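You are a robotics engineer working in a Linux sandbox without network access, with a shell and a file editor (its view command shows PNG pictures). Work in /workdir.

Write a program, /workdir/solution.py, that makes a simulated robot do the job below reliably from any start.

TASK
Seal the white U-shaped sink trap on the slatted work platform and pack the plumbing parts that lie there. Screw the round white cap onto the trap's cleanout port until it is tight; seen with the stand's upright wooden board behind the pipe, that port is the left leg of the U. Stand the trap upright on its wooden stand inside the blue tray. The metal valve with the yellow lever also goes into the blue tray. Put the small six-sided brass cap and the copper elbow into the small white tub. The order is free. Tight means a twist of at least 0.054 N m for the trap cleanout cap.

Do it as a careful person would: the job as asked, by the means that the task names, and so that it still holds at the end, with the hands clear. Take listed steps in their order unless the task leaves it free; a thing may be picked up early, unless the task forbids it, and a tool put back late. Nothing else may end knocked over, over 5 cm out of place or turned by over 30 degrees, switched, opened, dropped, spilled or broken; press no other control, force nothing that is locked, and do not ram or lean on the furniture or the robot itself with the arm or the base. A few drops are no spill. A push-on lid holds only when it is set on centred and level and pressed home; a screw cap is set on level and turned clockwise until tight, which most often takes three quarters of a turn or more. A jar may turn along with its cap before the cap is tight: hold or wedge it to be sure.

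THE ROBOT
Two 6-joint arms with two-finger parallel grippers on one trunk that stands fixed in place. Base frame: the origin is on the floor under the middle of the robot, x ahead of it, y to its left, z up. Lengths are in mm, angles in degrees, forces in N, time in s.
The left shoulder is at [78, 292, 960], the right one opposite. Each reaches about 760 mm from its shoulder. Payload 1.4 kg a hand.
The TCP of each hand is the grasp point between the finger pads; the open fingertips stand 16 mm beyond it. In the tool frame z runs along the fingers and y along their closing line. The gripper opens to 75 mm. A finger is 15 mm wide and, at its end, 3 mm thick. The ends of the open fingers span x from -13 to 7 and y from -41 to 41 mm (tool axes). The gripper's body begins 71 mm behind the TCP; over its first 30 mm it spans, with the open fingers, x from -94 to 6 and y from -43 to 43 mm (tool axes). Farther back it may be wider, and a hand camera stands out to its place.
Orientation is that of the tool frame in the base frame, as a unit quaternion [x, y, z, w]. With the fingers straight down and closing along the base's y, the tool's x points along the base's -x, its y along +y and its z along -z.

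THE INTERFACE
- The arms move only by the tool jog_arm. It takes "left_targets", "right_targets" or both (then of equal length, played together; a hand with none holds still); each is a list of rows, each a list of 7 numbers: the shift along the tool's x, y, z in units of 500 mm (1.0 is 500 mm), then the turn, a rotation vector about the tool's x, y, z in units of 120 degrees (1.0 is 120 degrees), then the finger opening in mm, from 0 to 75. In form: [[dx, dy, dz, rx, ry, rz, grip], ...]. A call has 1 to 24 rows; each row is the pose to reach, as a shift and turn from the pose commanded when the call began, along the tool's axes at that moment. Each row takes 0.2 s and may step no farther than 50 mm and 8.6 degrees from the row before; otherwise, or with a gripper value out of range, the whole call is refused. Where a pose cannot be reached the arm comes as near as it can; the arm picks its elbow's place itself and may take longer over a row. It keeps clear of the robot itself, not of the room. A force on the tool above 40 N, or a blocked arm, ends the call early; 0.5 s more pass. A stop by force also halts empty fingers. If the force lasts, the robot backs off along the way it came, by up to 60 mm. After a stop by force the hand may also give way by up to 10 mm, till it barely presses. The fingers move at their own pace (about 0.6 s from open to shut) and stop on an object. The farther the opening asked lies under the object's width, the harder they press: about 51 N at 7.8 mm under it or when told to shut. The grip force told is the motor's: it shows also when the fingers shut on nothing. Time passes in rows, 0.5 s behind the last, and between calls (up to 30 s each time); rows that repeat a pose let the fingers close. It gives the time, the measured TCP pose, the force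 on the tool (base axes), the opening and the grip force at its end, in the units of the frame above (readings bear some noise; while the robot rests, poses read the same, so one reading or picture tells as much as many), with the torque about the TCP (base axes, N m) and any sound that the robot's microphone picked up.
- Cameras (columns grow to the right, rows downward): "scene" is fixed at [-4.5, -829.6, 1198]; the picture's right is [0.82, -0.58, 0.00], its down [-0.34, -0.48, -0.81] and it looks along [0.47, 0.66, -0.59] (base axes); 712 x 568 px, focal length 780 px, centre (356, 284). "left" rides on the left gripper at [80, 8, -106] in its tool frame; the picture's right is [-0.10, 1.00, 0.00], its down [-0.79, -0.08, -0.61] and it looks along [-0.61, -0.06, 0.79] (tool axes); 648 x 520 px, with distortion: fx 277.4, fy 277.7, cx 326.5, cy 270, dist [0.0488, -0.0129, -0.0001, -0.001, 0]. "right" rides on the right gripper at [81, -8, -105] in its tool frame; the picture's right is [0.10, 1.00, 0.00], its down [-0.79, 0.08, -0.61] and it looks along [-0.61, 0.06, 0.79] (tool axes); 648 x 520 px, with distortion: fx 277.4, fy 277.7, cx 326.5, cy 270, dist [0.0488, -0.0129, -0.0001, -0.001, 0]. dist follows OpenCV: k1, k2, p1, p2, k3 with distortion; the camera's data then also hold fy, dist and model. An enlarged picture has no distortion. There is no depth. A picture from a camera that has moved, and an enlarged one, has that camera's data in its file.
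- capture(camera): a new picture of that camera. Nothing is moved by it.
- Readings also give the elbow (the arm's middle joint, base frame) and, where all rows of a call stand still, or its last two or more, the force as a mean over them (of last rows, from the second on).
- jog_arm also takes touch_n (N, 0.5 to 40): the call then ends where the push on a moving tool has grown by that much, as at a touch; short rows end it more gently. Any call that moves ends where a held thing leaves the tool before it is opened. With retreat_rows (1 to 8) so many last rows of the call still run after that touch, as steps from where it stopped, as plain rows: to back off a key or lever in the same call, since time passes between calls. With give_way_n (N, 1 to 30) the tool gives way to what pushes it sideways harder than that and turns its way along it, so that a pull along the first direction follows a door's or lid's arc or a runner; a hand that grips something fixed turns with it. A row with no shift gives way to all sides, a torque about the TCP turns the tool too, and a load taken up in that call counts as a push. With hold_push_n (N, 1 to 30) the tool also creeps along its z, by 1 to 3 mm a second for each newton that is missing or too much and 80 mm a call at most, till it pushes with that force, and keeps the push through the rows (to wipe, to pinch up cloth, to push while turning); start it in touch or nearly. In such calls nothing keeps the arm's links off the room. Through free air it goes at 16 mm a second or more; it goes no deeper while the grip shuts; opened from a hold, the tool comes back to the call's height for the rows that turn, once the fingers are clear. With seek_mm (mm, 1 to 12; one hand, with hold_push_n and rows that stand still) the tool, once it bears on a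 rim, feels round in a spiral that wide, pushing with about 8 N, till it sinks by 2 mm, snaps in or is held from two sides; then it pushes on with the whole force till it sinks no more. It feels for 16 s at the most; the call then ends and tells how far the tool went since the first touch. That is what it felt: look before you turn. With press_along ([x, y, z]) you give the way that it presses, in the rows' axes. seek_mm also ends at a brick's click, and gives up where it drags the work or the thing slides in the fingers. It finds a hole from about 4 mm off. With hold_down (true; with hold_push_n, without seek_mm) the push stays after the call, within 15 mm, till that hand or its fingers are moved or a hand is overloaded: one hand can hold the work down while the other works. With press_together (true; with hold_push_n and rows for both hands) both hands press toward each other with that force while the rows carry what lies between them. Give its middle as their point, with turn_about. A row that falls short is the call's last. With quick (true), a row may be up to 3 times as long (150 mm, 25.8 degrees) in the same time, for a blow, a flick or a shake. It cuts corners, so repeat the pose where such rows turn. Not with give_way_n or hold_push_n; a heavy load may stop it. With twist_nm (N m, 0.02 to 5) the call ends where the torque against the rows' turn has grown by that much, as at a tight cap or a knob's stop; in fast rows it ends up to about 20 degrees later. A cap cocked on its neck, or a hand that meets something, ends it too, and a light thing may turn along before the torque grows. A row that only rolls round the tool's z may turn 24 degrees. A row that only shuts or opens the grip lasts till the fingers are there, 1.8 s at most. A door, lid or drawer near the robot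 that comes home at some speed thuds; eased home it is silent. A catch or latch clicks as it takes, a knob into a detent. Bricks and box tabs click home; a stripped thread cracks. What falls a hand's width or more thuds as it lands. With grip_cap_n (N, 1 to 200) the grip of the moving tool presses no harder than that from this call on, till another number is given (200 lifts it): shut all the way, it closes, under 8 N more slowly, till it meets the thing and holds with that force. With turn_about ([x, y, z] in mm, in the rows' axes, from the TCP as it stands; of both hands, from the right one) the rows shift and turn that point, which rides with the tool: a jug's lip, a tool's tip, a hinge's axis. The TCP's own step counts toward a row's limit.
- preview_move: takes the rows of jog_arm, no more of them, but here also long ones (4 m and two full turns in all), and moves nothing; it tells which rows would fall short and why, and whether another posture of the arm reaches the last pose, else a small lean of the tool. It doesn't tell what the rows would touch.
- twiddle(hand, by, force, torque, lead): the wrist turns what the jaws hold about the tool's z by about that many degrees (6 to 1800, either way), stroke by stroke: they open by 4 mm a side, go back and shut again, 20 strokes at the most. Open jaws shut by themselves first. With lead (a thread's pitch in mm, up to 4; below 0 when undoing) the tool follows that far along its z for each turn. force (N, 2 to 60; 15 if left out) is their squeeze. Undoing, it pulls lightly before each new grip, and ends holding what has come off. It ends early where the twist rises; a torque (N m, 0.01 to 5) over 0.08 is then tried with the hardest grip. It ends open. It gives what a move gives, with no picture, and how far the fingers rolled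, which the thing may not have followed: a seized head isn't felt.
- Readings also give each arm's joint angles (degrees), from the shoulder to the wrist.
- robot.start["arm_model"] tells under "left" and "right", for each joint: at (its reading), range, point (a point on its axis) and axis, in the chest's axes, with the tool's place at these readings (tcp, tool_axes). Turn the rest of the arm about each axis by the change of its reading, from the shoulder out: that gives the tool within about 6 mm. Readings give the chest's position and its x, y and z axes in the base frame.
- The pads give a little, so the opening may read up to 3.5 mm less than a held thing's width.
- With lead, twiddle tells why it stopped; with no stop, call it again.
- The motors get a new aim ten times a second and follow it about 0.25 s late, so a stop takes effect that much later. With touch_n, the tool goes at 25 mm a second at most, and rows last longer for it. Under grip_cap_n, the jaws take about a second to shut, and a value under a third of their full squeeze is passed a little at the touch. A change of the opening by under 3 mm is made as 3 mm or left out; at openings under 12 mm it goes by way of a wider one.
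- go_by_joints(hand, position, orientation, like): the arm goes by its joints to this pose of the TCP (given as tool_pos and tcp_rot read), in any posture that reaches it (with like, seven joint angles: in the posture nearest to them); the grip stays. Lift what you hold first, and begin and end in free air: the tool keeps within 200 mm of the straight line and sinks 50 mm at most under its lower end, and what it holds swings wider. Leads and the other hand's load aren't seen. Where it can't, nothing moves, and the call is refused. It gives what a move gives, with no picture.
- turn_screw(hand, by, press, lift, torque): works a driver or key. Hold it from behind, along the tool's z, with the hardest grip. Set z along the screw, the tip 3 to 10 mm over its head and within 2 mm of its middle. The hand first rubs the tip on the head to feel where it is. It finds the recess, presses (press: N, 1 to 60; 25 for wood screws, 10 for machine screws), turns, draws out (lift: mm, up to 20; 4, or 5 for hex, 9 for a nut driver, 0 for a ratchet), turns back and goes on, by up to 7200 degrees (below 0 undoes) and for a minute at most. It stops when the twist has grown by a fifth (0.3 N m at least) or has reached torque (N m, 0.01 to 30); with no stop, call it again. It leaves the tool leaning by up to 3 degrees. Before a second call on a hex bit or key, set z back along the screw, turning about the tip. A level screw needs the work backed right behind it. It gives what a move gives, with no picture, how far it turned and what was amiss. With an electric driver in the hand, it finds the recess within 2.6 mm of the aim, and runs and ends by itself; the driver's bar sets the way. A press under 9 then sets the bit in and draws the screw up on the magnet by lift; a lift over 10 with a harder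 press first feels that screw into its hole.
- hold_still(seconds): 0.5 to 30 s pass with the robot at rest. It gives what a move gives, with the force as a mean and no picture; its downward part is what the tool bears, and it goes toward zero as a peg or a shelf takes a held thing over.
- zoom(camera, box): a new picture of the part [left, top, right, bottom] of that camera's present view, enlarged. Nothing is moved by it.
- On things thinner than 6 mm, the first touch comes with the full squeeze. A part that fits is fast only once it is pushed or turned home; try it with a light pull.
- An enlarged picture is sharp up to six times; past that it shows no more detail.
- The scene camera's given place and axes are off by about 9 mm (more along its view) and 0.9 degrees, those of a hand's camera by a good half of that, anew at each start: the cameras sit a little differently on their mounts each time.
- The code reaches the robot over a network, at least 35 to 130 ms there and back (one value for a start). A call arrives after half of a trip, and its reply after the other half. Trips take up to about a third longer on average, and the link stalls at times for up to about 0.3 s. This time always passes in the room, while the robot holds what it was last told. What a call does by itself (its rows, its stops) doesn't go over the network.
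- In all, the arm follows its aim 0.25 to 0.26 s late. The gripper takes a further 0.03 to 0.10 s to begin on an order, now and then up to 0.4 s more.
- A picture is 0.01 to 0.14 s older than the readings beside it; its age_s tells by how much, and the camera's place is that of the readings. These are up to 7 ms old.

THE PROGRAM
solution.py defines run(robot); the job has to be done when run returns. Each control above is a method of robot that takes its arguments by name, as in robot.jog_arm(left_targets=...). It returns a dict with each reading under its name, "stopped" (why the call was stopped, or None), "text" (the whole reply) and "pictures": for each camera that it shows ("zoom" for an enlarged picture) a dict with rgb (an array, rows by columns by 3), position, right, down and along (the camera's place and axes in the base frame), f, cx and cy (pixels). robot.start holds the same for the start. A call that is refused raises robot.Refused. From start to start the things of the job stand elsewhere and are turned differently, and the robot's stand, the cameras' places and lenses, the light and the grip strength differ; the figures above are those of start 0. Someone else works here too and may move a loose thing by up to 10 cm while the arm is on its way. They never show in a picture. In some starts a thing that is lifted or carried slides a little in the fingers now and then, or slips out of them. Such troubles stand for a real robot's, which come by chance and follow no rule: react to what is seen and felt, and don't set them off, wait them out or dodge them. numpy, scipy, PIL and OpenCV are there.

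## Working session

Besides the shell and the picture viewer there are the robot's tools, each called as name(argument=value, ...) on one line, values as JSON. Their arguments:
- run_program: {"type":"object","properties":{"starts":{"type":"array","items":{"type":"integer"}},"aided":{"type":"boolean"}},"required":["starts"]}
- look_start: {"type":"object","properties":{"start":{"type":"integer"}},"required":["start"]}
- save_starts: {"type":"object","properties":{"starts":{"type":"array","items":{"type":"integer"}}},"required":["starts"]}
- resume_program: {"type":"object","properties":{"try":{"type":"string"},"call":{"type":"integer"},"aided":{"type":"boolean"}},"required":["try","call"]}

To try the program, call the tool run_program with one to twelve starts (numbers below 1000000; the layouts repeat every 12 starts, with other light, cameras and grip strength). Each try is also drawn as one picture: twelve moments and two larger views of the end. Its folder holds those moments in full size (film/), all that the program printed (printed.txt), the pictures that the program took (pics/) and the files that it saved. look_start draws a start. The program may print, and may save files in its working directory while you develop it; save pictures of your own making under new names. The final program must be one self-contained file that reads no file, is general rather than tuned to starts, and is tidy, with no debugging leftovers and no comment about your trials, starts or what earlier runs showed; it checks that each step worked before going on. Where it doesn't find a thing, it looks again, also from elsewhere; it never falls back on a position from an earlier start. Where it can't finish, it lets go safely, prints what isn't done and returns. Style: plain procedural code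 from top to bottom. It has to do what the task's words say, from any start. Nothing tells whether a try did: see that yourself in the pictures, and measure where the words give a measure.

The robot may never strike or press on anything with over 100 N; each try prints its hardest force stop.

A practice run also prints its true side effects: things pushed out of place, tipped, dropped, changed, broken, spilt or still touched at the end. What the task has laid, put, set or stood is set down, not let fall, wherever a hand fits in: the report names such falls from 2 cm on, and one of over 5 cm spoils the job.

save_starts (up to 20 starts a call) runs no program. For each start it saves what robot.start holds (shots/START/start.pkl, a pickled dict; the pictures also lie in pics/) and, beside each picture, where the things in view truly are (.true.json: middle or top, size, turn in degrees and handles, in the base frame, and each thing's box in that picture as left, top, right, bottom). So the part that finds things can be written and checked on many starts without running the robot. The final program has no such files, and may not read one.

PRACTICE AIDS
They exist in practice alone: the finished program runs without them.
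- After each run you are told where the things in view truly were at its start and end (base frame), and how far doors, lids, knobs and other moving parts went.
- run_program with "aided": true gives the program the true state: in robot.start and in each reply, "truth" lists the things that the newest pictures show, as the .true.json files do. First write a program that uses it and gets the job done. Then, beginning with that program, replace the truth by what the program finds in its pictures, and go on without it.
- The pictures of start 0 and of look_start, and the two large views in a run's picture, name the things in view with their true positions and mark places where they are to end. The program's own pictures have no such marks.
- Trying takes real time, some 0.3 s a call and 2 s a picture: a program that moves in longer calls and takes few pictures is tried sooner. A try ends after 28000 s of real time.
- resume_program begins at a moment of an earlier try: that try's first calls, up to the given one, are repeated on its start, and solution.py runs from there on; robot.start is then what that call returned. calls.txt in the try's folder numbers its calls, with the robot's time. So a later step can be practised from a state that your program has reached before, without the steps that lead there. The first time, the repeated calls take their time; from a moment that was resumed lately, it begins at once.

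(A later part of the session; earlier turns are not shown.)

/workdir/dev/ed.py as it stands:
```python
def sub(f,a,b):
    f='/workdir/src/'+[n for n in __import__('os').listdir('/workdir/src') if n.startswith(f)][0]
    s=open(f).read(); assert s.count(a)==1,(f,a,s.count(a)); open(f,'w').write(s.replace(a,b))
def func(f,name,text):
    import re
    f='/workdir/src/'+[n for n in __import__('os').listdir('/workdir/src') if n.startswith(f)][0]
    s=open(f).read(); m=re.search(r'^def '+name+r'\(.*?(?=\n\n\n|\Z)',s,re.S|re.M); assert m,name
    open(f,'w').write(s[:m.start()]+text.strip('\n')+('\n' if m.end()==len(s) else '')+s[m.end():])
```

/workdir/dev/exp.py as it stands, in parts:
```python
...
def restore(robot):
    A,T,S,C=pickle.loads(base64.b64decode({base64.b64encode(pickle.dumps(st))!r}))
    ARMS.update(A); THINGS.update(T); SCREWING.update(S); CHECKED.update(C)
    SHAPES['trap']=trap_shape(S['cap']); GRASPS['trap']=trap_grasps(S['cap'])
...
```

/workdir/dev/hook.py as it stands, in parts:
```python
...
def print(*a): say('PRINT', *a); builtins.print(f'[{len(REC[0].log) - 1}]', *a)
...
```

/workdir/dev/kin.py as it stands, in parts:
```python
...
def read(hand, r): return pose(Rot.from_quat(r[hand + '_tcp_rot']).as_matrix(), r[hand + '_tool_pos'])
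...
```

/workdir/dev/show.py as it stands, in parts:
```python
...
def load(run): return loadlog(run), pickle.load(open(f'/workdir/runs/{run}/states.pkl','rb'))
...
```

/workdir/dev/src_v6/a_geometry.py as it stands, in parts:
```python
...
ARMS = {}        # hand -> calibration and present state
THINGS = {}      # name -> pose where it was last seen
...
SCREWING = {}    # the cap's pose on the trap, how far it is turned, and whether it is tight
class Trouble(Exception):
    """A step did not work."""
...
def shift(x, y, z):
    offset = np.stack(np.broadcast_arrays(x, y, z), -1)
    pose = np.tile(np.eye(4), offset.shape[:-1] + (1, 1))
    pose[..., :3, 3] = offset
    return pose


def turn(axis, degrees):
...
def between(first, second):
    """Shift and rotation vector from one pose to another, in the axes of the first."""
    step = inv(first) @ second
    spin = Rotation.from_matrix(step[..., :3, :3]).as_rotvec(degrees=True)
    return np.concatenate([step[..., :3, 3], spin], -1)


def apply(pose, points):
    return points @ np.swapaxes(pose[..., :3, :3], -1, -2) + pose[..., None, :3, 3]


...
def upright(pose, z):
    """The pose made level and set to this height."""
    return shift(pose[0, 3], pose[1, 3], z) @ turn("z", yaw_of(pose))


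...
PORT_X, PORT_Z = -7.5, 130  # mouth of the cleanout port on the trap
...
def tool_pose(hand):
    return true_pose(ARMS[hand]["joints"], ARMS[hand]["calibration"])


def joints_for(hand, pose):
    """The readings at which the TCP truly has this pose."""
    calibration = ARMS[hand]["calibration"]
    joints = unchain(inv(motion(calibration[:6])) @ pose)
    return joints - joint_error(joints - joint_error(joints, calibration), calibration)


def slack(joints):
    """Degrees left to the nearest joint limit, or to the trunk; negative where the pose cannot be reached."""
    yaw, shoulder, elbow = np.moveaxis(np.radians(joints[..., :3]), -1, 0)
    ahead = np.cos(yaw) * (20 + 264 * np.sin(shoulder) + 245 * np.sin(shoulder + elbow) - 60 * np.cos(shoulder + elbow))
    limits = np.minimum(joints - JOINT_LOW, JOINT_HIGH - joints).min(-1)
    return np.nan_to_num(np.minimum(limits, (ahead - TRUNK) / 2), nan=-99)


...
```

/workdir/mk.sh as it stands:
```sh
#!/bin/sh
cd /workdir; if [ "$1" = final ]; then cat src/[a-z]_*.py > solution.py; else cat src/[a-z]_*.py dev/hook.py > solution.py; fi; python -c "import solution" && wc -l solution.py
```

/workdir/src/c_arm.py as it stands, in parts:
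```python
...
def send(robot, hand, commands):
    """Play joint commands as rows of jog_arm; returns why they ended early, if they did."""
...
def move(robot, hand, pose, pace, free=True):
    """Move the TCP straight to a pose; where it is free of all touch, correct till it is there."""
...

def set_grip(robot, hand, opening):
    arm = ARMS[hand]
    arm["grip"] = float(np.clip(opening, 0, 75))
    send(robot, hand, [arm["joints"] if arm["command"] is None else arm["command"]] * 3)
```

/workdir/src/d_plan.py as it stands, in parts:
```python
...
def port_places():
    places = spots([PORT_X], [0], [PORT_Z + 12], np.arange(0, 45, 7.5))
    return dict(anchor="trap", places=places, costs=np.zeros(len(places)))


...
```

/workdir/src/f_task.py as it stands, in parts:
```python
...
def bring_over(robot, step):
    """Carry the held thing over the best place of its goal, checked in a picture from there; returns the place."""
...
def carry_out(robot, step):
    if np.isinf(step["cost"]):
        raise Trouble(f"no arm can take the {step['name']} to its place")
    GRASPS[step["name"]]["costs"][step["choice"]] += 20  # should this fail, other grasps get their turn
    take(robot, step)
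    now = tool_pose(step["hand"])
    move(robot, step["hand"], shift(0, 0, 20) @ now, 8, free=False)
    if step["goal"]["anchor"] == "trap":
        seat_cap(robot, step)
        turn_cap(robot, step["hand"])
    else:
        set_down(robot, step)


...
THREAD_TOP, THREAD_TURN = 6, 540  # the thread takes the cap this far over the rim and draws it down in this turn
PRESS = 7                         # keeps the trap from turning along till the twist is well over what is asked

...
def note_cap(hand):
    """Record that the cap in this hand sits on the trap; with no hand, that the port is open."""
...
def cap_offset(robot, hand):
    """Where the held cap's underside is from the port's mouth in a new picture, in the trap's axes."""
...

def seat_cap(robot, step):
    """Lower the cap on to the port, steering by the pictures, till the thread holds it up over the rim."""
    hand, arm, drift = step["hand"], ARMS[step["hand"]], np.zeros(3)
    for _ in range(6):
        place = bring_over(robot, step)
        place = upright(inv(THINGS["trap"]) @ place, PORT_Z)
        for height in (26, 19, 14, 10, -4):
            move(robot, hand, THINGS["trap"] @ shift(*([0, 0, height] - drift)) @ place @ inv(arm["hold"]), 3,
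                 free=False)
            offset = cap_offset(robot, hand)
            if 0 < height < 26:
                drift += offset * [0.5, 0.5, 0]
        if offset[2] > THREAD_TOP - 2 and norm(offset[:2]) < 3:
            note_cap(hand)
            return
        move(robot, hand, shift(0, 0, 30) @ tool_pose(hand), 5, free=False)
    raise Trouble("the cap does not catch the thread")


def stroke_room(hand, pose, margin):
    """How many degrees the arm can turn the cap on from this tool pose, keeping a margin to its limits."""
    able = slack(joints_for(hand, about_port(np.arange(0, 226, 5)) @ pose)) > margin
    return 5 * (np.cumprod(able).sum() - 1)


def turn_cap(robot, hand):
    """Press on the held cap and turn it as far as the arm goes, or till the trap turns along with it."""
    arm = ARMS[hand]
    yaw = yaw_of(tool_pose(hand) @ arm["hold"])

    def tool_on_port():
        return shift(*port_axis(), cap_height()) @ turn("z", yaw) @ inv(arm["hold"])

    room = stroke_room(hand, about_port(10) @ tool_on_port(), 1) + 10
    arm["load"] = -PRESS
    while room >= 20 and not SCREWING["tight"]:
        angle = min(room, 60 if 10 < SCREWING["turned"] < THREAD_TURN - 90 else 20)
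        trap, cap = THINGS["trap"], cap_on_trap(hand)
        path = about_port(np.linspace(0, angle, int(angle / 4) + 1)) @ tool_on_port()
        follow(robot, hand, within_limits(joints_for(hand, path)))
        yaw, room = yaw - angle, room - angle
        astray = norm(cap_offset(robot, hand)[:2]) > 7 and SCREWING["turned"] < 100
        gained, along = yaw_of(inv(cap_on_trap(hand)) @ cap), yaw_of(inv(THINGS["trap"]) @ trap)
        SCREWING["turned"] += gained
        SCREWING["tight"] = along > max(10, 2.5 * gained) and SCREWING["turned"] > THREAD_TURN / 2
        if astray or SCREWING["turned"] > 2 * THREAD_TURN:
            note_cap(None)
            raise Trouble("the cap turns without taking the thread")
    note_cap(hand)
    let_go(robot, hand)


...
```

```bash
cd /workdir && grep -n -E "offset|TAKE|Trouble|LET GO|SLID|place" runs/041_start109/notes.txt | cut -c1-170 | head -70
```

```text
28:[85 498s] PRINT Trouble: the brass cap is not found
46:[133 639s] PRINT Trouble: the brass cap is not found
48:[135 644s] TAKE white cap right w 50 tilt 20 cost 9 -> trap
52:[147 667s] place (-30,-40,142;-21) (-8,0,142;15)
54:[149 671s]    offset [-1.4 -1.3 24.1] turned 0 trap (-24,-44,0;-36) hold [ 3.9  0.2 19.6]
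56:[151 673s]    offset [ 0.7 -0.4 17.8] turned 0 trap (-24,-44,0;-36) hold [ 4.   0.3 19.7]
58:[153 676s]    offset [-1.2 -2.1 11.9] turned 0 trap (-24,-43,0;-36) hold [ 3.8  0.3 19.8]
60:[155 678s]    offset [0.2 0.5 8.5] turned 0 trap (-24,-43,0;-36) hold [ 3.6  0.6 19.8]
62:[157 681s]    offset [2.4 2.9 6.4] turned 0 trap (-24,-41,0;-38) hold [ 3.1  0.9 19.8]
64:[160 686s] place (-48,-43,142;-22) (-7,-0,142;15)
66:[162 691s]    offset [ 0.4 -1.4 24.7] turned 0 trap (-42,-47,0;-37) hold [ 3.5  0.7 19.9]
68:[164 693s]    offset [ 0.6 -0.6 17.7] turned 0 trap (-42,-47,0;-37) hold [ 3.6  0.5 20. ]
70:[166 696s]    offset [ 0.2 -0.3 12.7] turned 0 trap (-42,-47,0;-37) hold [ 3.6  0.5 20.1]
72:[168 698s]    offset [-0.5  0.2  9.2] turned 0 trap (-42,-47,0;-37) hold [ 3.3  0.6 20.1]
74:[170 702s]    offset [-0.1  3.3 -0.6] turned 0 trap (-42,-47,0;-37) hold [ 2.8  1.  20.1]
76:[172 705s] place (-48,-43,142;-22) (-8,0,142;15)
78:[174 708s]    offset [-1.1  2.  26.8] turned 0 trap (-42,-48,0;-37) hold [ 3.4  0.6 20.2]
80:[176 711s]    offset [-2.3 -3.8 15.7] turned 0 trap (-42,-48,0;-37) hold [ 3.3  0.6 20.3]
82:[178 714s]    offset [ 2.   1.4 12.8] turned 0 trap (-42,-49,0;-37) hold [ 3.5  0.5 20.4]
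84:[180 716s]    offset [1.1 1.6 8.8] turned 0 trap (-42,-48,0;-37) hold [ 3.4  0.5 20.4]
86:[182 719s]    offset [1.9 2.3 5. ] turned 0 trap (-42,-46,0;-36) hold [ 3.   0.8 20.5]
88:[184 722s]    offset [2.4 2.1 5. ] turned 0 trap (-42,-47,0;-36) hold [ 2.8  1.  20.5]
90:[186 727s]    offset [ 3.1 -0.8  4.4] turned 20 trap (-42,-48,0;-35) hold [ 2.8  1.1 20.5]
91:[186 727s] LET GO white cap (-46,-46,134;-102) 49.0
```

```bash
cd /workdir && cat dev/exp.py dev/ed.py; for s in 72 77 79 82 83; do echo $s; grep -n -B4 -m1 "offset" runs/034_start$s/notes.txt | cut -c1-150; done; grep -n "def joints_for" -A14 src/a_geometry.py;  grep -n "def tool_pose" -A5 src/a_geometry.py
```

```text
# exp.py run call body.py -> solution.py that restores the state at that capture and runs body
import sys,pickle,base64,glob
run,call,body=sys.argv[1:4]
st=pickle.load(open(f'/workdir/runs/{run}/states.pkl','rb'))[int(call)]
src=''.join(open(f).read() for f in sorted(glob.glob('/workdir/src/[a-z]_*.py')))
src+=f'''

import pickle, base64
def restore(robot):
    A,T,S,C=pickle.loads(base64.b64decode({base64.b64encode(pickle.dumps(st))!r}))
    ARMS.update(A); THINGS.update(T); SCREWING.update(S); CHECKED.update(C)
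    SHAPES['trap']=trap_shape(S['cap']); GRASPS['trap']=trap_grasps(S['cap'])
'''+open(body).read()+open('/workdir/dev/hook.py').read()
open('/workdir/solution.py','w').write(src)
def sub(f,a,b):
    f='/workdir/src/'+[n for n in __import__('os').listdir('/workdir/src') if n.startswith(f)][0]
    s=open(f).read(); assert s.count(a)==1,(f,a,s.count(a)); open(f,'w').write(s.replace(a,b))
def func(f,name,text):
    import re
    f='/workdir/src/'+[n for n in __import__('os').listdir('/workdir/src') if n.startswith(f)][0]
    s=open(f).read(); m=re.search(r'^def '+name+r'\(.*?(?=\n\n\n|\Z)',s,re.S|re.M); assert m,name
    open(f,'w').write(s[:m.start()]+text.strip('\n')+('\n' if m.end()==len(s) else '')+s[m.end():])
72
51-[152 365s] held 49.0 50.5 [0.3 0.  0.7]
52-[156 374s] look r (-60,-37,182;176)  trap | tray=0.92 trap=1.01(-50,-48,1;-79)
53-[156 374s] place (-52,-41,142;-71) (-8,-0,142;7)
54-[158 376s] look r (-55,-40,174;176)   | tray=0.88 trap=0.99 valve?=0.58
55:[158 376s]    offset [-1.  -1.7 24.4] turned 0 trap (-51,-48,0;-79) hold [ 5.4 -0.1 18.6]
77
67-[202 486s] held 49.0 59.9 [-0.7 -0.   0.5]
68-[207 501s] look r (-39,-57,186;165)  trap | tray=0.88 trap=1.01(-47,-58,1;180) valve=0.68
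69-[207 501s] place (-40,-57,142;-173) (-8,0,142;7)
70-[209 504s] look r (-43,-59,172;165)   | tray=0.86 trap=1.04 valve=0.66
71:[209 504s]    offset [ 3.4  1.8 22.5] turned 0 trap (-47,-57,0;180) hold [ 0.8  0.1 19.5]
79
57-[170 403s] held 49.0 58.3 [1.5 0.  0.1]
58-[174 412s] look r (-96,-39,183;172)  trap | tray=1.02 trap=0.98(-90,-50,1;-106) valve=0.68
59-[174 412s] place (-88,-40,142;-76) (-8,0,142;30)
60-[176 415s] look r (-95,-41,173;172)   | tray=0.94 trap=0.94 valve=0.89
61:[176 415s]    offset [ 1.9 -2.8 24.1] turned 0 trap (-90,-47,0;-106) hold [ 4.6  0.  18.6]
82
45-[151 359s] held 48.9 58.2 [ 0.9 -0.  -0.9]
46-[155 366s] look r (-12,-31,188;-180)  trap | tray=0.88 trap=1.10(-1,-30,1;23) valve=0.76
47-[155 366s] place (-7,-32,142;23) (-8,0,142;0)
48-[157 369s] look r (-11,-31,176;-180)   | tray=0.88 trap=1.07 valve=0.74
49:[157 369s]    offset [ 0.6  0.2 25.5] turned 0 trap (-0,-29,0;23) hold [-0.  -0.  20.7]
83
38-[121 285s] held 49.0 49.6 [ 1.2 -0.   0.6]
39-[125 291s] look r (-77,-54,185;169)  trap | tray=0.93 trap=1.05(-67,-57,0;-11) valve?=0.44
40-[125 291s] place (-75,-55,142;11) (-8,0,142;23)
41-[127 294s] look r (-75,-55,175;169)   | tray=0.98 trap=1.05 valve?=0.48
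42:[127 294s]    offset [ 1.5  0.8 25.6] turned 0 trap (-67,-56,0;-11) hold [-1.4  0.3 19.4]
303:def joints_for(hand, pose):
304-    """The readings at which the TCP truly has this pose."""
305-    calibration = ARMS[hand]["calibration"]
306-    joints = unchain(inv(motion(calibration[:6])) @ pose)
307-    return joints - joint_error(joints - joint_error(joints, calibration), calibration)
308-
309-
310-def slack(joints):
311-    """Degrees left to the nearest joint limit, or to the trunk; negative where the pose cannot be reached."""
312-    yaw, shoulder, elbow = np.moveaxis(np.radians(joints[..., :3]), -1, 0)
313-    ahead = np.cos(yaw) * (20 + 264 * np.sin(shoulder) + 245 * np.sin(shoulder + elbow) - 60 * np.cos(shoulder + elbow))
314-    limits = np.minimum(joints - JOINT_LOW, JOINT_HIGH - joints).min(-1)
315-    return np.nan_to_num(np.minimum(limits, (ahead - TRUNK) / 2), nan=-99)
316-
317-
299:def tool_pose(hand):
300-    return true_pose(ARMS[hand]["joints"], ARMS[hand]["calibration"])
301-
302-
303-def joints_for(hand, pose):
304-    """The readings at which the TCP truly has this pose."""
```

```bash
cd /workdir && python - <<'E'
exec(open('dev/ed.py').read())
sub('c','''def set_grip(robot, hand, opening):''','''def creep(robot, hand, pose):
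    """Add what the joints lack of a near pose to their command; repeated, this closes in without overshooting."""
    arm = ARMS[hand]
    goal = joints_for(hand, pose)
    if slack(goal) < -1:
        raise Trouble(f"the {hand} arm cannot reach")
    count = int(norm(between(tool_pose(hand), pose)[:3]) / 2) + 2
    stop = send(robot, hand, arm["command"] + np.linspace(0, goal - arm["joints"], count + 1)[1:])
    if stop:
        raise Trouble(f"the {hand} arm is held up ({stop})")


def set_grip(robot, hand, opening):''')
func('f','seat_cap','''
def seat_cap(robot, step):
    """Lower the cap on to the port, steering by the pictures, till the thread holds it up over the rim."""
    hand, arm = step["hand"], ARMS[step["hand"]]
    place = bring_over(robot, step)
    place = upright(inv(THINGS["trap"]) @ place, PORT_Z)

    def over_port(height):
        return THINGS["trap"] @ shift(0, 0, height) @ place @ inv(arm["hold"])

    for _ in range(6):
        move(robot, hand, over_port(26), 3, free=False)
        offset = cap_offset(robot, hand)
        for height in (20, 16, 13, 11, 10, 9.5, 9, 9):
            creep(robot, hand, over_port(min(height, offset[2])))
            offset = cap_offset(robot, hand)
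            if offset[2] < THREAD_TOP + 6 and norm(offset[:2]) < 1:
                break
        creep(robot, hand, shift(0, 0, -4 - offset[2]) @ tool_pose(hand))
        offset = cap_offset(robot, hand)
        if offset[2] > THREAD_TOP - 3 and norm(offset[:2]) < ASTRAY:
            note_cap(hand)
            return
        move(robot, hand, shift(0, 0, 35) @ tool_pose(hand), 5, free=False)
        cap_offset(robot, hand)
    raise Trouble("the cap does not catch the thread")
''')
sub('f','''[:2]) > 7 and SCREWING''','''[:2]) > ASTRAY and SCREWING''')
sub('f','''PRESS = 7                         # keeps''','''ASTRAY = 7                        # a cap seen this far beside the port is not on its thread
PRESS = 7                         # keeps''')
E
cat > /tmp/body.py <<'E'

def run(robot):
    restore(robot)
    hand=[h for h in ARMS if ARMS[h]['held']][0]; arm=ARMS[hand]
    step=dict(name='white cap',hand=hand,goal=port_places(),width=50)
    place = bring_over(robot, step)
    place = upright(inv(THINGS["trap"]) @ place, PORT_Z)
    def over_port(height):
        return THINGS["trap"] @ shift(0, 0, height+15) @ place @ inv(arm["hold"])
    rng=np.random.default_rng(0)
    for k in range(3):
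        move(robot, hand, shift(*rng.normal(0,3,2),0)@over_port(36), 5, free=False)
        move(robot, hand, over_port(26), 3, free=False)
        offset = cap_offset(robot, hand)-[0,0,15]; o=[offset]
        for height in (20, 16, 13, 11, 10, 9.5, 9, 9):
            creep(robot, hand, over_port(min(height, offset[2])))
            offset = cap_offset(robot, hand)-[0,0,15]; o.append(offset)
            if offset[2] < THREAD_TOP + 6 and norm(offset[:2]) < 1:
                break
        creep(robot, hand, shift(0, 0, 3 - offset[2]) @ tool_pose(hand))
        o.append(cap_offset(robot, hand)-[0,0,15])
        print(*o)
    seat_cap(robot, step)
    print('seated', cap_offset(robot, hand))
E
python dev/exp.py 034_start79 174 /tmp/body.py; grep -n "^17[2-5]" runs/034_start79/calls.txt | cut -c1-100
```

```text
172:172 407.2 s jog_arm
173:173 412.0 s jog_arm
174:174 412.1 s capture
175:175 415.2 s jog_arm
```

resume_program(try="034_start79", call=173, aided=true)

```text
start 79: the program ran to its end; ended at 483 s after 65 calls; force stops 0; side effects: slip nut is still touched; picture: runs/042_start79/film.png
truly, at the start (base frame, mm): sink trap middle [463.0, -151.0, 565.0], turned -106.0 degrees; parts tray top [644.0, -340.0, 503.0], turned 179.0 degrees; brass test cap middle [511.0, 80.0, 510.0], turned 71.0 degrees; small white tub middle [631.0, 307.0, 525.0], turned 31.0 degrees; copper elbow middle [485.0, 183.0, 512.0], turned 54.0 degrees; ball valve middle [663.0, 61.0, 522.0], turned -121.0 degrees; parts tray middle [644.0, -340.0, 530.0], turned 179.0 degrees; trap cleanout cap middle [470.0, -20.0, 509.0], turned 0.0 degrees; work platform middle [553.0, -101.0, 460.0], turned 90.0 degrees; ball valve lever middle [655.0, 48.0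, 548.0], turned to 0.0 degrees (shut 90.0, open 0.0)
truly, at the end (base frame, mm): sink trap middle [463.0, -152.0, 565.0], turned -107.0 degrees; parts tray top [642.0, -340.0, 503.0], turned 179.0 degrees; brass test cap middle [597.0, 300.0, 514.0], turned 91.0 degrees; small white tub middle [629.0, 307.0, 525.0], turned 31.0 degrees; copper elbow middle [642.0, 305.0, 516.0], turned 122.0 degrees; ball valve middle [573.0, -317.0, 526.0], turned -123.0 degrees; parts tray middle [642.0, -340.0, 530.0], turned 179.0 degrees; trap cleanout cap middle [465.0, -144.0, 645.0], turned -76.0 degrees; work platform middle [553.0, -101.0, 460.0], turned 90.0 degrees; ball valve lever middle [565.0, -330.0, 552.0], turned to 0.0 degrees (shut 90.0, open 0.0)
truly, parts that move: ball valve lever turns from 90 (shut) to 0 (open) degrees: 0 at the start, 0 to 0 on the way, 0 at the end; work platform far legs turns from 0 (shut) to 104 (open) degrees: -0 at the start, -0 to -0 on the way, -0 at the end; inner pantry tall left door turns from 0 (shut) to 95 (open) degrees: 0 at the start, 0 to 0 on the way, 0 at the end; inner pantry tall right door turns from 0 (shut) to 95 (open) degrees: 0 at the start, 0 to 0 on the way, 0 at the end
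[12] [ 2.7 -2.1 24.4] [-0.2  2.2 20.5] [-1.8  4.  18.3] [ 0.4  0.5 11.8] [ 2.2 -2.3  2.5]
[29] [ 3.7 -4.4 23.5] [-0.5  0.9 18.2] [-1.7  2.1 17.6] [-0.7  0.3 13.7] [ 0.6 -1.6 10. ] [ 0.9 -1.7  8. ] [-0.8  0.4  8.8] [-0.5 -0.2  4. ]
[44] [ 2.7 -2.2 23.8] [-0.4  2.1 20.8] [-0.9  2.9 17.3] [ 0.7 -0.5 12. ] [ 1.4 -1.7  9.7] [ 0.5 -0.7 10. ] [ 0.8 -1.4  2.6]
[65] seated [-0.4  1.4  4.6]
turned 0 tight False real 160 cpu 21
```

```bash
cd /workdir && cat > /tmp/j.py <<'E'
import pickle,sys,numpy as np
np.set_printoptions(precision=2,suppress=True,linewidth=200)
st=pickle.load(open(f'/workdir/runs/{sys.argv[1]}/states.pkl','rb')); log=pickle.load(open(f'/workdir/runs/{sys.argv[1]}/log.pkl','rb'))
last=None
for k,(A,T,S,C) in st.items():
    h=[h for h in A if A[h]['held']]
    if not h: continue
    a=A[h[0]]
    if last is not None: print(k,'dcmd',a['command']-last['command'],'dq',a['joints']-last['joints'],'lag',a['command']-a['joints'], np.subtract(log[k][2].get(h[0]+'_tool_pos',[0,0,0]),log[k-1][2][h[0]+'_tool_pos']))
    last=a
print(a['joints'])
E
python /tmp/j.py 042_start79
```

```text
4 dcmd [ 0.42  0.9  -0.62  0.54 -0.42  0.6 ] dq [-0.03 -0.77 -0.14  1.19 -0.35  0.57] lag [ 0.16  0.7  -0.47 -0.55 -0.33  0.19] [-459.3  149.4 -685. ]
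6 dcmd [ 0.1   1.03 -0.58 -0.92  0.06 -0.34] dq [ 0.24  1.08 -0.92 -0.66 -0.31  0.14] lag [ 0.02  0.65 -0.14 -0.81  0.05 -0.28] [-463.2  146.7 -681.2]
8 dcmd [ 0.09  0.54  0.43 -1.    0.27 -0.36] dq [-0.04  0.41  0.29 -1.61  0.22 -0.44] lag [ 0.16  0.77 -0.01 -0.2   0.1  -0.2 ] [-465.3  145.8 -678.7]
10 dcmd [0.12 0.66 0.07 0.08 0.08 0.13] dq [ 0.11  0.87 -0.02 -0.12 -0.14  0.01] lag [ 0.16  0.57  0.08  0.01  0.33 -0.08] [-461.8  146.8 -672.7]
12 dcmd [ 0.01  1.57 -0.39 -1.18 -0.    0.01] dq [ 0.02  1.34  0.09 -1.05  0.03 -0.08] lag [ 0.15  0.8  -0.39 -0.13  0.3   0.01] [-458.8  147.9 -663.8]
15 dcmd [ 0.03 -3.94  1.26  2.7  -0.61 -0.22] dq [-0.01 -3.85  1.    3.35  0.   -0.11] lag [ 0.18  0.72 -0.13 -0.78 -0.31 -0.11] [-456.5  149.  -684.7]
17 dcmd [-0.01  0.95 -0.51 -1.45 -0.05  0.32] dq [ 0.05  1.35 -0.71 -1.73 -0.12  0.05] lag [ 0.12  0.32  0.07 -0.51 -0.24  0.16] [-462.1  146.5 -679.2]
19 dcmd [-0.03  0.24  0.29 -0.57  0.1   0.17] dq [ 0.02  0.15 -0.03 -0.53 -0.07 -0.07] lag [ 0.07  0.42  0.4  -0.55 -0.07  0.41] [-463.7  145.9 -678.8]
21 dcmd [-0.03  0.57  0.3  -0.58  0.06  0.18] dq [ 0.08  0.43  0.48 -0.89 -0.03  0.37] lag [-0.04  0.55  0.22 -0.24  0.02  0.22] [-461.6  146.  -674.9]
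23 dcmd [-0.06  0.49 -0.24 -0.02  0.09 -0.25] dq [-0.11  0.51  0.05 -0.17  0.1  -0.01] lag [ 0.01  0.53 -0.07 -0.09  0.01 -0.03] [-459.7  147.4 -671.2]
25 dcmd [-0.04  0.15 -0.28 -0.05 -0.08 -0.04] dq [-0.02  0.36 -0.24  0.08  0.01 -0.01] lag [-0.02  0.33 -0.11 -0.22 -0.08 -0.05] [-459.5  147.6 -669.4]
27 dcmd [ 0.    0.11 -0.06 -0.46 -0.14 -0.03] dq [-0.04  0.02 -0.15 -0.38  0.01 -0.03] lag [ 0.02  0.41 -0.02 -0.3  -0.24 -0.04] [-462.   146.8 -670.1]
29 dcmd [ 0.01  1.04 -0.26 -0.78 -0.    0.01] dq [-0.09  0.83 -0.14 -0.59 -0.    0.01] lag [ 0.12  0.62 -0.13 -0.49 -0.23 -0.05] [-461.6  147.7 -665.2]
32 dcmd [-0.32 -3.75  0.75  3.13 -0.29 -0.38] dq [-0.12 -3.78  1.13  3.14 -0.29 -0.22] lag [-0.08  0.65 -0.51 -0.5  -0.23 -0.2 ] [-459.4  150.7 -685.3]
34 dcmd [ 0.02  0.85 -0.26 -1.26  0.17 -0.03] dq [ 0.04  0.92 -0.63 -1.08 -0.02  0.04] lag [-0.1   0.58 -0.15 -0.67 -0.05 -0.28] [-463.8  148.5 -682. ]
36 dcmd [ 0.08  0.64  0.27 -0.79  0.17 -0.11] dq [ 0.06  0.61  0.09 -1.09 -0.02 -0.24] lag [-0.08  0.61  0.03 -0.38  0.15 -0.14] [-464.4  148.  -678.4]
38 dcmd [ 0.09  0.57  0.06 -0.08  0.1   0.34] dq [ 0.03  0.72  0.01 -0.04  0.23  0.03] lag [-0.02  0.46  0.07 -0.41  0.02  0.17] [-460.9  148.5 -673.2]
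40 dcmd [ 0.06  0.24 -0.12 -0.21 -0.14  0.34] dq [ 0.03  0.3  -0.02 -0.08 -0.01  0.33] lag [ 0.01  0.39 -0.03 -0.54 -0.11  0.18] [-459.9  148.5 -671.2]
42 dcmd [ 0.06  0.16 -0.22 -0.28 -0.19  0.12] dq [ 0.01  0.07 -0.15 -0.12 -0.    0.21] lag [ 0.06  0.48 -0.1  -0.7  -0.3   0.09] [-461.1  147.8 -671.3]
44 dcmd [ 0.01  1.25 -0.31 -0.94 -0.    0.01] dq [ 0.1   1.28 -0.27 -0.83  0.04  0.11] lag [-0.03  0.46 -0.14 -0.81 -0.34 -0.  ] [-459.9  147.3 -663.9]
46 dcmd [-0.19 -3.94  1.05  3.17 -0.01 -0.31] dq [-0.16 -2.7   0.72  2.08 -0.22 -0.06] lag [-0.06 -0.79  0.19  0.28 -0.13 -0.26] [-459.9  149.3 -678.7]
48 dcmd [ 0.35  2.75 -0.81 -1.92 -0.25 -0.35] dq [ 0.18  1.53 -0.6  -1.53 -0.19 -0.52] lag [ 0.11  0.44 -0.03 -0.11 -0.19 -0.1 ] [-462.7  147.6 -671.4]
50 dcmd [ 0.1   0.78 -0.17 -0.52  0.24  0.08] dq [ 0.02  0.5  -0.12 -0.27  0.09 -0.18] lag [ 0.18  0.72 -0.08 -0.35 -0.04  0.16] [-462.1  147.5 -668.5]
52 dcmd [ 0.1   1.05 -0.22 -0.67  0.05  0.44] dq [ 0.22  0.96  0.1  -0.96 -0.01  0.22] lag [ 0.05  0.81 -0.4  -0.06  0.02  0.38] [-459.9  146.5 -662.2]
54 dcmd [-0.13  0.64 -0.51 -0.08  0.07  0.35] dq [-0.06  0.82 -0.51  0.3  -0.02  0.44] lag [-0.02  0.64 -0.4  -0.44  0.11  0.28] [-458.7  147.2 -657.8]
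56 dcmd [-0.16  0.22 -0.12 -0.71  0.05 -0.16] dq [-0.11  0.26 -0.27 -1.29  0.    0.09] lag [-0.07  0.6  -0.26  0.14  0.15  0.04] [-464.6  145.5 -658.1]
58 dcmd [-0.17  0.09  0.13  0.4   0.07 -0.38] dq [-0.03  0.04  0.07  0.28  0.01 -0.03] lag [-0.2   0.65 -0.2   0.26  0.21 -0.31] [-462.9  146.5 -657.3]
60 dcmd [-0.19  0.11  0.11 -0.05  0.11 -0.44] dq [-0.1   0.25 -0.1   0.35  0.1  -0.4 ] lag [-0.3   0.51  0.01 -0.14  0.21 -0.35] [-461.2  148.  -655.5]
62 dcmd [-0.15  0.01  0.18 -0.45  0.07  0.05] dq [-0.14 -0.06  0.24 -0.67 -0.12 -0.05] lag [-0.31  0.58 -0.05  0.07  0.4  -0.26] [-462.8  148.9 -655.8]
64 dcmd [ 0.02  2.44 -0.8  -1.64 -0.01  0.02] dq [-0.1   0.97 -0.36 -0.71  0.2  -0.2 ] lag [-0.19  2.05 -0.49 -0.86  0.2  -0.04] [-463.4  149.  -650.7]Traceback (most recent call last):
  File "/tmp/j.py", line 9, in <module>
    if last is not None: print(k,'dcmd',a['command']-last['command'],'dq',a['joints']-last['joints'],'lag',a['command']-a['joints'], np.subtract(log[k][2].get(h[0]+'_tool_pos',[0,0,0]),log[k-1][2][h[0]+'_tool_pos']))
                                                                                                                                                                                         ~~~~~~~~~~~^^^^^^^^^^^^^^^^^^
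KeyError: 'right_tool_pos'
```

```bash
cd /workdir && python - <<'E'
exec(open('dev/ed.py').read())
import re
s=open('src/c_arm.py').read(); s=re.sub(r'def creep\(.*?\n\n\n','',s,flags=re.S); open('src/c_arm.py','w').write(s)
func('f','seat_cap','''
def seat_cap(robot, step):
    """Lower the cap on to the port, steering by the pictures, till the thread holds it up over the rim."""
    hand, arm, drift = step["hand"], ARMS[step["hand"]], np.zeros(3)
    place = bring_over(robot, step)
    place = upright(inv(THINGS["trap"]) @ place, PORT_Z)
    for count in range(14):
        aim = apply(turn("z", 137 * count), np.array([count / 4, 0, 0]))  # later tries spiral outward
        heights = (14, 10, -4) if count else (26, 19, 14, 10, -4)
        for height in heights:
            target = THINGS["trap"] @ shift(*(aim + [0, 0, height] - drift)) @ place
            move(robot, hand, target @ inv(arm["hold"]), 3, free=False)
            offset = cap_offset(robot, hand)
            if height in heights[1:-1]:
                drift += (offset - aim) * [0.35, 0.35, 0]
        if offset[2] > THREAD_TOP / 2 and norm(offset[:2]) < ASTRAY:
            note_cap(hand)
            return
    raise Trouble("the cap does not catch the thread")
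''')
E
grep -n "def apply" -A3 src/a_geometry.py; diff src/c_arm.py dev/src_v6/c_arm.py && echo same; cat /tmp/a1
cat > /tmp/body.py <<'E'

_shift=shift
def run(robot):
    restore(robot)
    hand=[h for h in ARMS if ARMS[h]['held']][0]; arm=ARMS[hand]
    step=dict(name='white cap',hand=hand,goal=port_places(),width=50)
    co=globals()['cap_offset']
    def biased(robot,hand):
        return co(robot,hand)+[3.5,-2,0]
    globals()['cap_offset']=biased
    seat_cap(robot, step)
    globals()['cap_offset']=co
    turn_cap(robot,hand)
E
python dev/exp.py 034_start79 174 /tmp/body.py
```

```text
60:def apply(pose, points):
61-    return points @ np.swapaxes(pose[..., :3, :3], -1, -2) + pose[..., None, :3, 3]
62-
63-
same
0  elbow:l222t34f16 brass:l101t40f8 valve:l137t27> valve:r66t40 white:r7t20 screw117 trap:r22t20 36s
1  brass:l191t20f8 elbow:l120t40f8 valve:r132t40 trap:r34t20> white:r8t20 screw118 trap:r62t27 26s
2  brass:l222t40 elbow:l116t34f8 valve:l136t20> valve:r68t0 trap:l40t40> white:l2t0 screw115 trap:l77t0> trap:r17t0 38s
3  elbow:l174t20 brass:l70t10f8 valve:l167t27> valve:r89t34 white:l6t20 screw118 trap:r23t27 37s
4  elbow:l198t20 brass:l90t40f8 valve:l152t45> valve:r57t40 trap:r9t0> white:r7t20 screw116 trap:r13t0 40s
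5  brass:l241t40 elbow:l127t34f16 valve:r103t45 trap:r38t40> white:r7t20 screw118 trap:r18t0 24s
6  elbow:l179t27 brass:l92t27f8 valve:l176t45> valve:r60t0 white:r7t20 screw162 trap:r21t20 32s
7  elbow:l268t34f16 brass:l142t27f16 valve:l478t60> valve:r139t34f8 white:r15t20 screw117 trap:r33t40 28s
8  elbow:l175t34 brass:l92t10f8 valve:l157t45> valve:r65t40 trap:r12t0> white:r10t27 screw116 trap:r20t0 32s
9  brass:l140t10 elbow:l75t10 valve:r95t40 trap:r19t20> white:r5t10 screw115 trap:r13t0 22s
10  elbow:l160t0 brass:l72t10f8 valve:r144t45f16 trap:r11t10> white:r2t0 screw115 trap:r19t0 21s
11  elbow:l136t0 brass:l72t10f8 valve:l136t15> valve:r63t40 white:r4t0 screw115 trap:r15t0 33s
```

```bash
cd /workdir && python - <<'E'
exec(open('dev/ed.py').read())
sub('f','apply(turn("z", 137 * count), np.array([count / 4, 0, 0]))','(turn("z", 137 * count) @ shift(count / 4, 0, 0))[:3, 3]')
E
python dev/exp.py 034_start79 174 /tmp/body.py
```

```text
(no output)
```

resume_program(try="034_start79", call=173, aided=true)

```text
start 79: the program ran to its end; ended at 446 s after 24 calls; force stops 0; side effects: none; picture: runs/043_start79/film.png
truly, at the start (base frame, mm): sink trap middle [463.0, -151.0, 565.0], turned -106.0 degrees; parts tray top [644.0, -340.0, 503.0], turned 179.0 degrees; brass test cap middle [511.0, 80.0, 510.0], turned 71.0 degrees; small white tub middle [631.0, 307.0, 525.0], turned 31.0 degrees; copper elbow middle [485.0, 183.0, 512.0], turned 54.0 degrees; ball valve middle [663.0, 61.0, 522.0], turned -121.0 degrees; parts tray middle [644.0, -340.0, 530.0], turned 179.0 degrees; trap cleanout cap middle [470.0, -20.0, 509.0], turned 0.0 degrees; work platform middle [553.0, -101.0, 460.0], turned 90.0 degrees; ball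 valve lever middle [655.0, 48.0, 548.0], turned to 0.0 degrees (shut 90.0, open 0.0)
truly, at the end (base frame, mm): sink trap middle [467.0, -148.0, 565.0], turned -105.0 degrees; parts tray top [642.0, -340.0, 503.0], turned 179.0 degrees; brass test cap middle [597.0, 300.0, 514.0], turned 91.0 degrees; small white tub middle [629.0, 307.0, 525.0], turned 31.0 degrees; copper elbow middle [642.0, 305.0, 516.0], turned 122.0 degrees; ball valve middle [573.0, -317.0, 526.0], turned -123.0 degrees; parts tray middle [642.0, -340.0, 530.0], turned 179.0 degrees; trap cleanout cap middle [469.0, -141.0, 644.0], turned -158.0 degrees; work platform middle [553.0, -101.0, 460.0], turned 90.0 degrees; ball valve lever middle [565.0, -330.0, 552.0], turned to 0.0 degrees (shut 90.0, open 0.0)
truly, parts that move: ball valve lever turns from 90 (shut) to 0 (open) degrees: 0 at the start, 0 to 0 on the way, 0 at the end
turned 81 tight False real 70 cpu 8
```

```bash
cd /workdir && grep -E "offset|PRINT|EXTRA" runs/043_start79/notes.txt | cut -c1-100
```

```text
[3 416s]    offset [ 2.2 -1.9 25.5] turned 0 trap (-90,-47,0;-106) hold [ 4.5 -0.1 18.6]
[5 418s]    offset [ 2.  -2.6 16.7] turned 0 trap (-89,-47,0;-106) hold [ 4.7 -0.1 18.7]
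[7 420s]    offset [-1.3  2.5 12.7] turned 0 trap (-89,-46,0;-106) hold [ 4.7 -0.1 18.7]
[9 422s]    offset [-0.4 -1.2  7.9] turned 0 trap (-89,-46,0;-106) hold [ 4.5 -0.  18.8]
[11 425s]    offset [-4.9  3.7 -0.5] turned 0 trap (-89,-47,0;-106) hold [ 4.4  0.2 18.8]
[13 428s]    offset [-4.4  1.7 11.5] turned 0 trap (-89,-48,0;-106) hold [ 4.7  0.1 18.9]
[15 430s]    offset [-2.1  1.4  9.2] turned 0 trap (-89,-47,0;-106) hold [ 4.7  0.  18.9]
[17 433s]    offset [-0.1  1.2  5.1] turned 0 trap (-85,-44,0;-104) hold [ 4.4  0.1 18.9]
[19 436s]    offset [0.6 1.2 4.6] turned 0 trap (-85,-44,0;-104) hold [ 4.5  0.1 19. ]
[21 440s]    offset [1.7 0.8 4.7] turned 21 trap (-86,-42,0;-104) hold [ 4.3  0.1 19. ]
```

```bash
cd /workdir && ./mk.sh && awk 'length>120' src/*.py
```

```text
1730 solution.py
```

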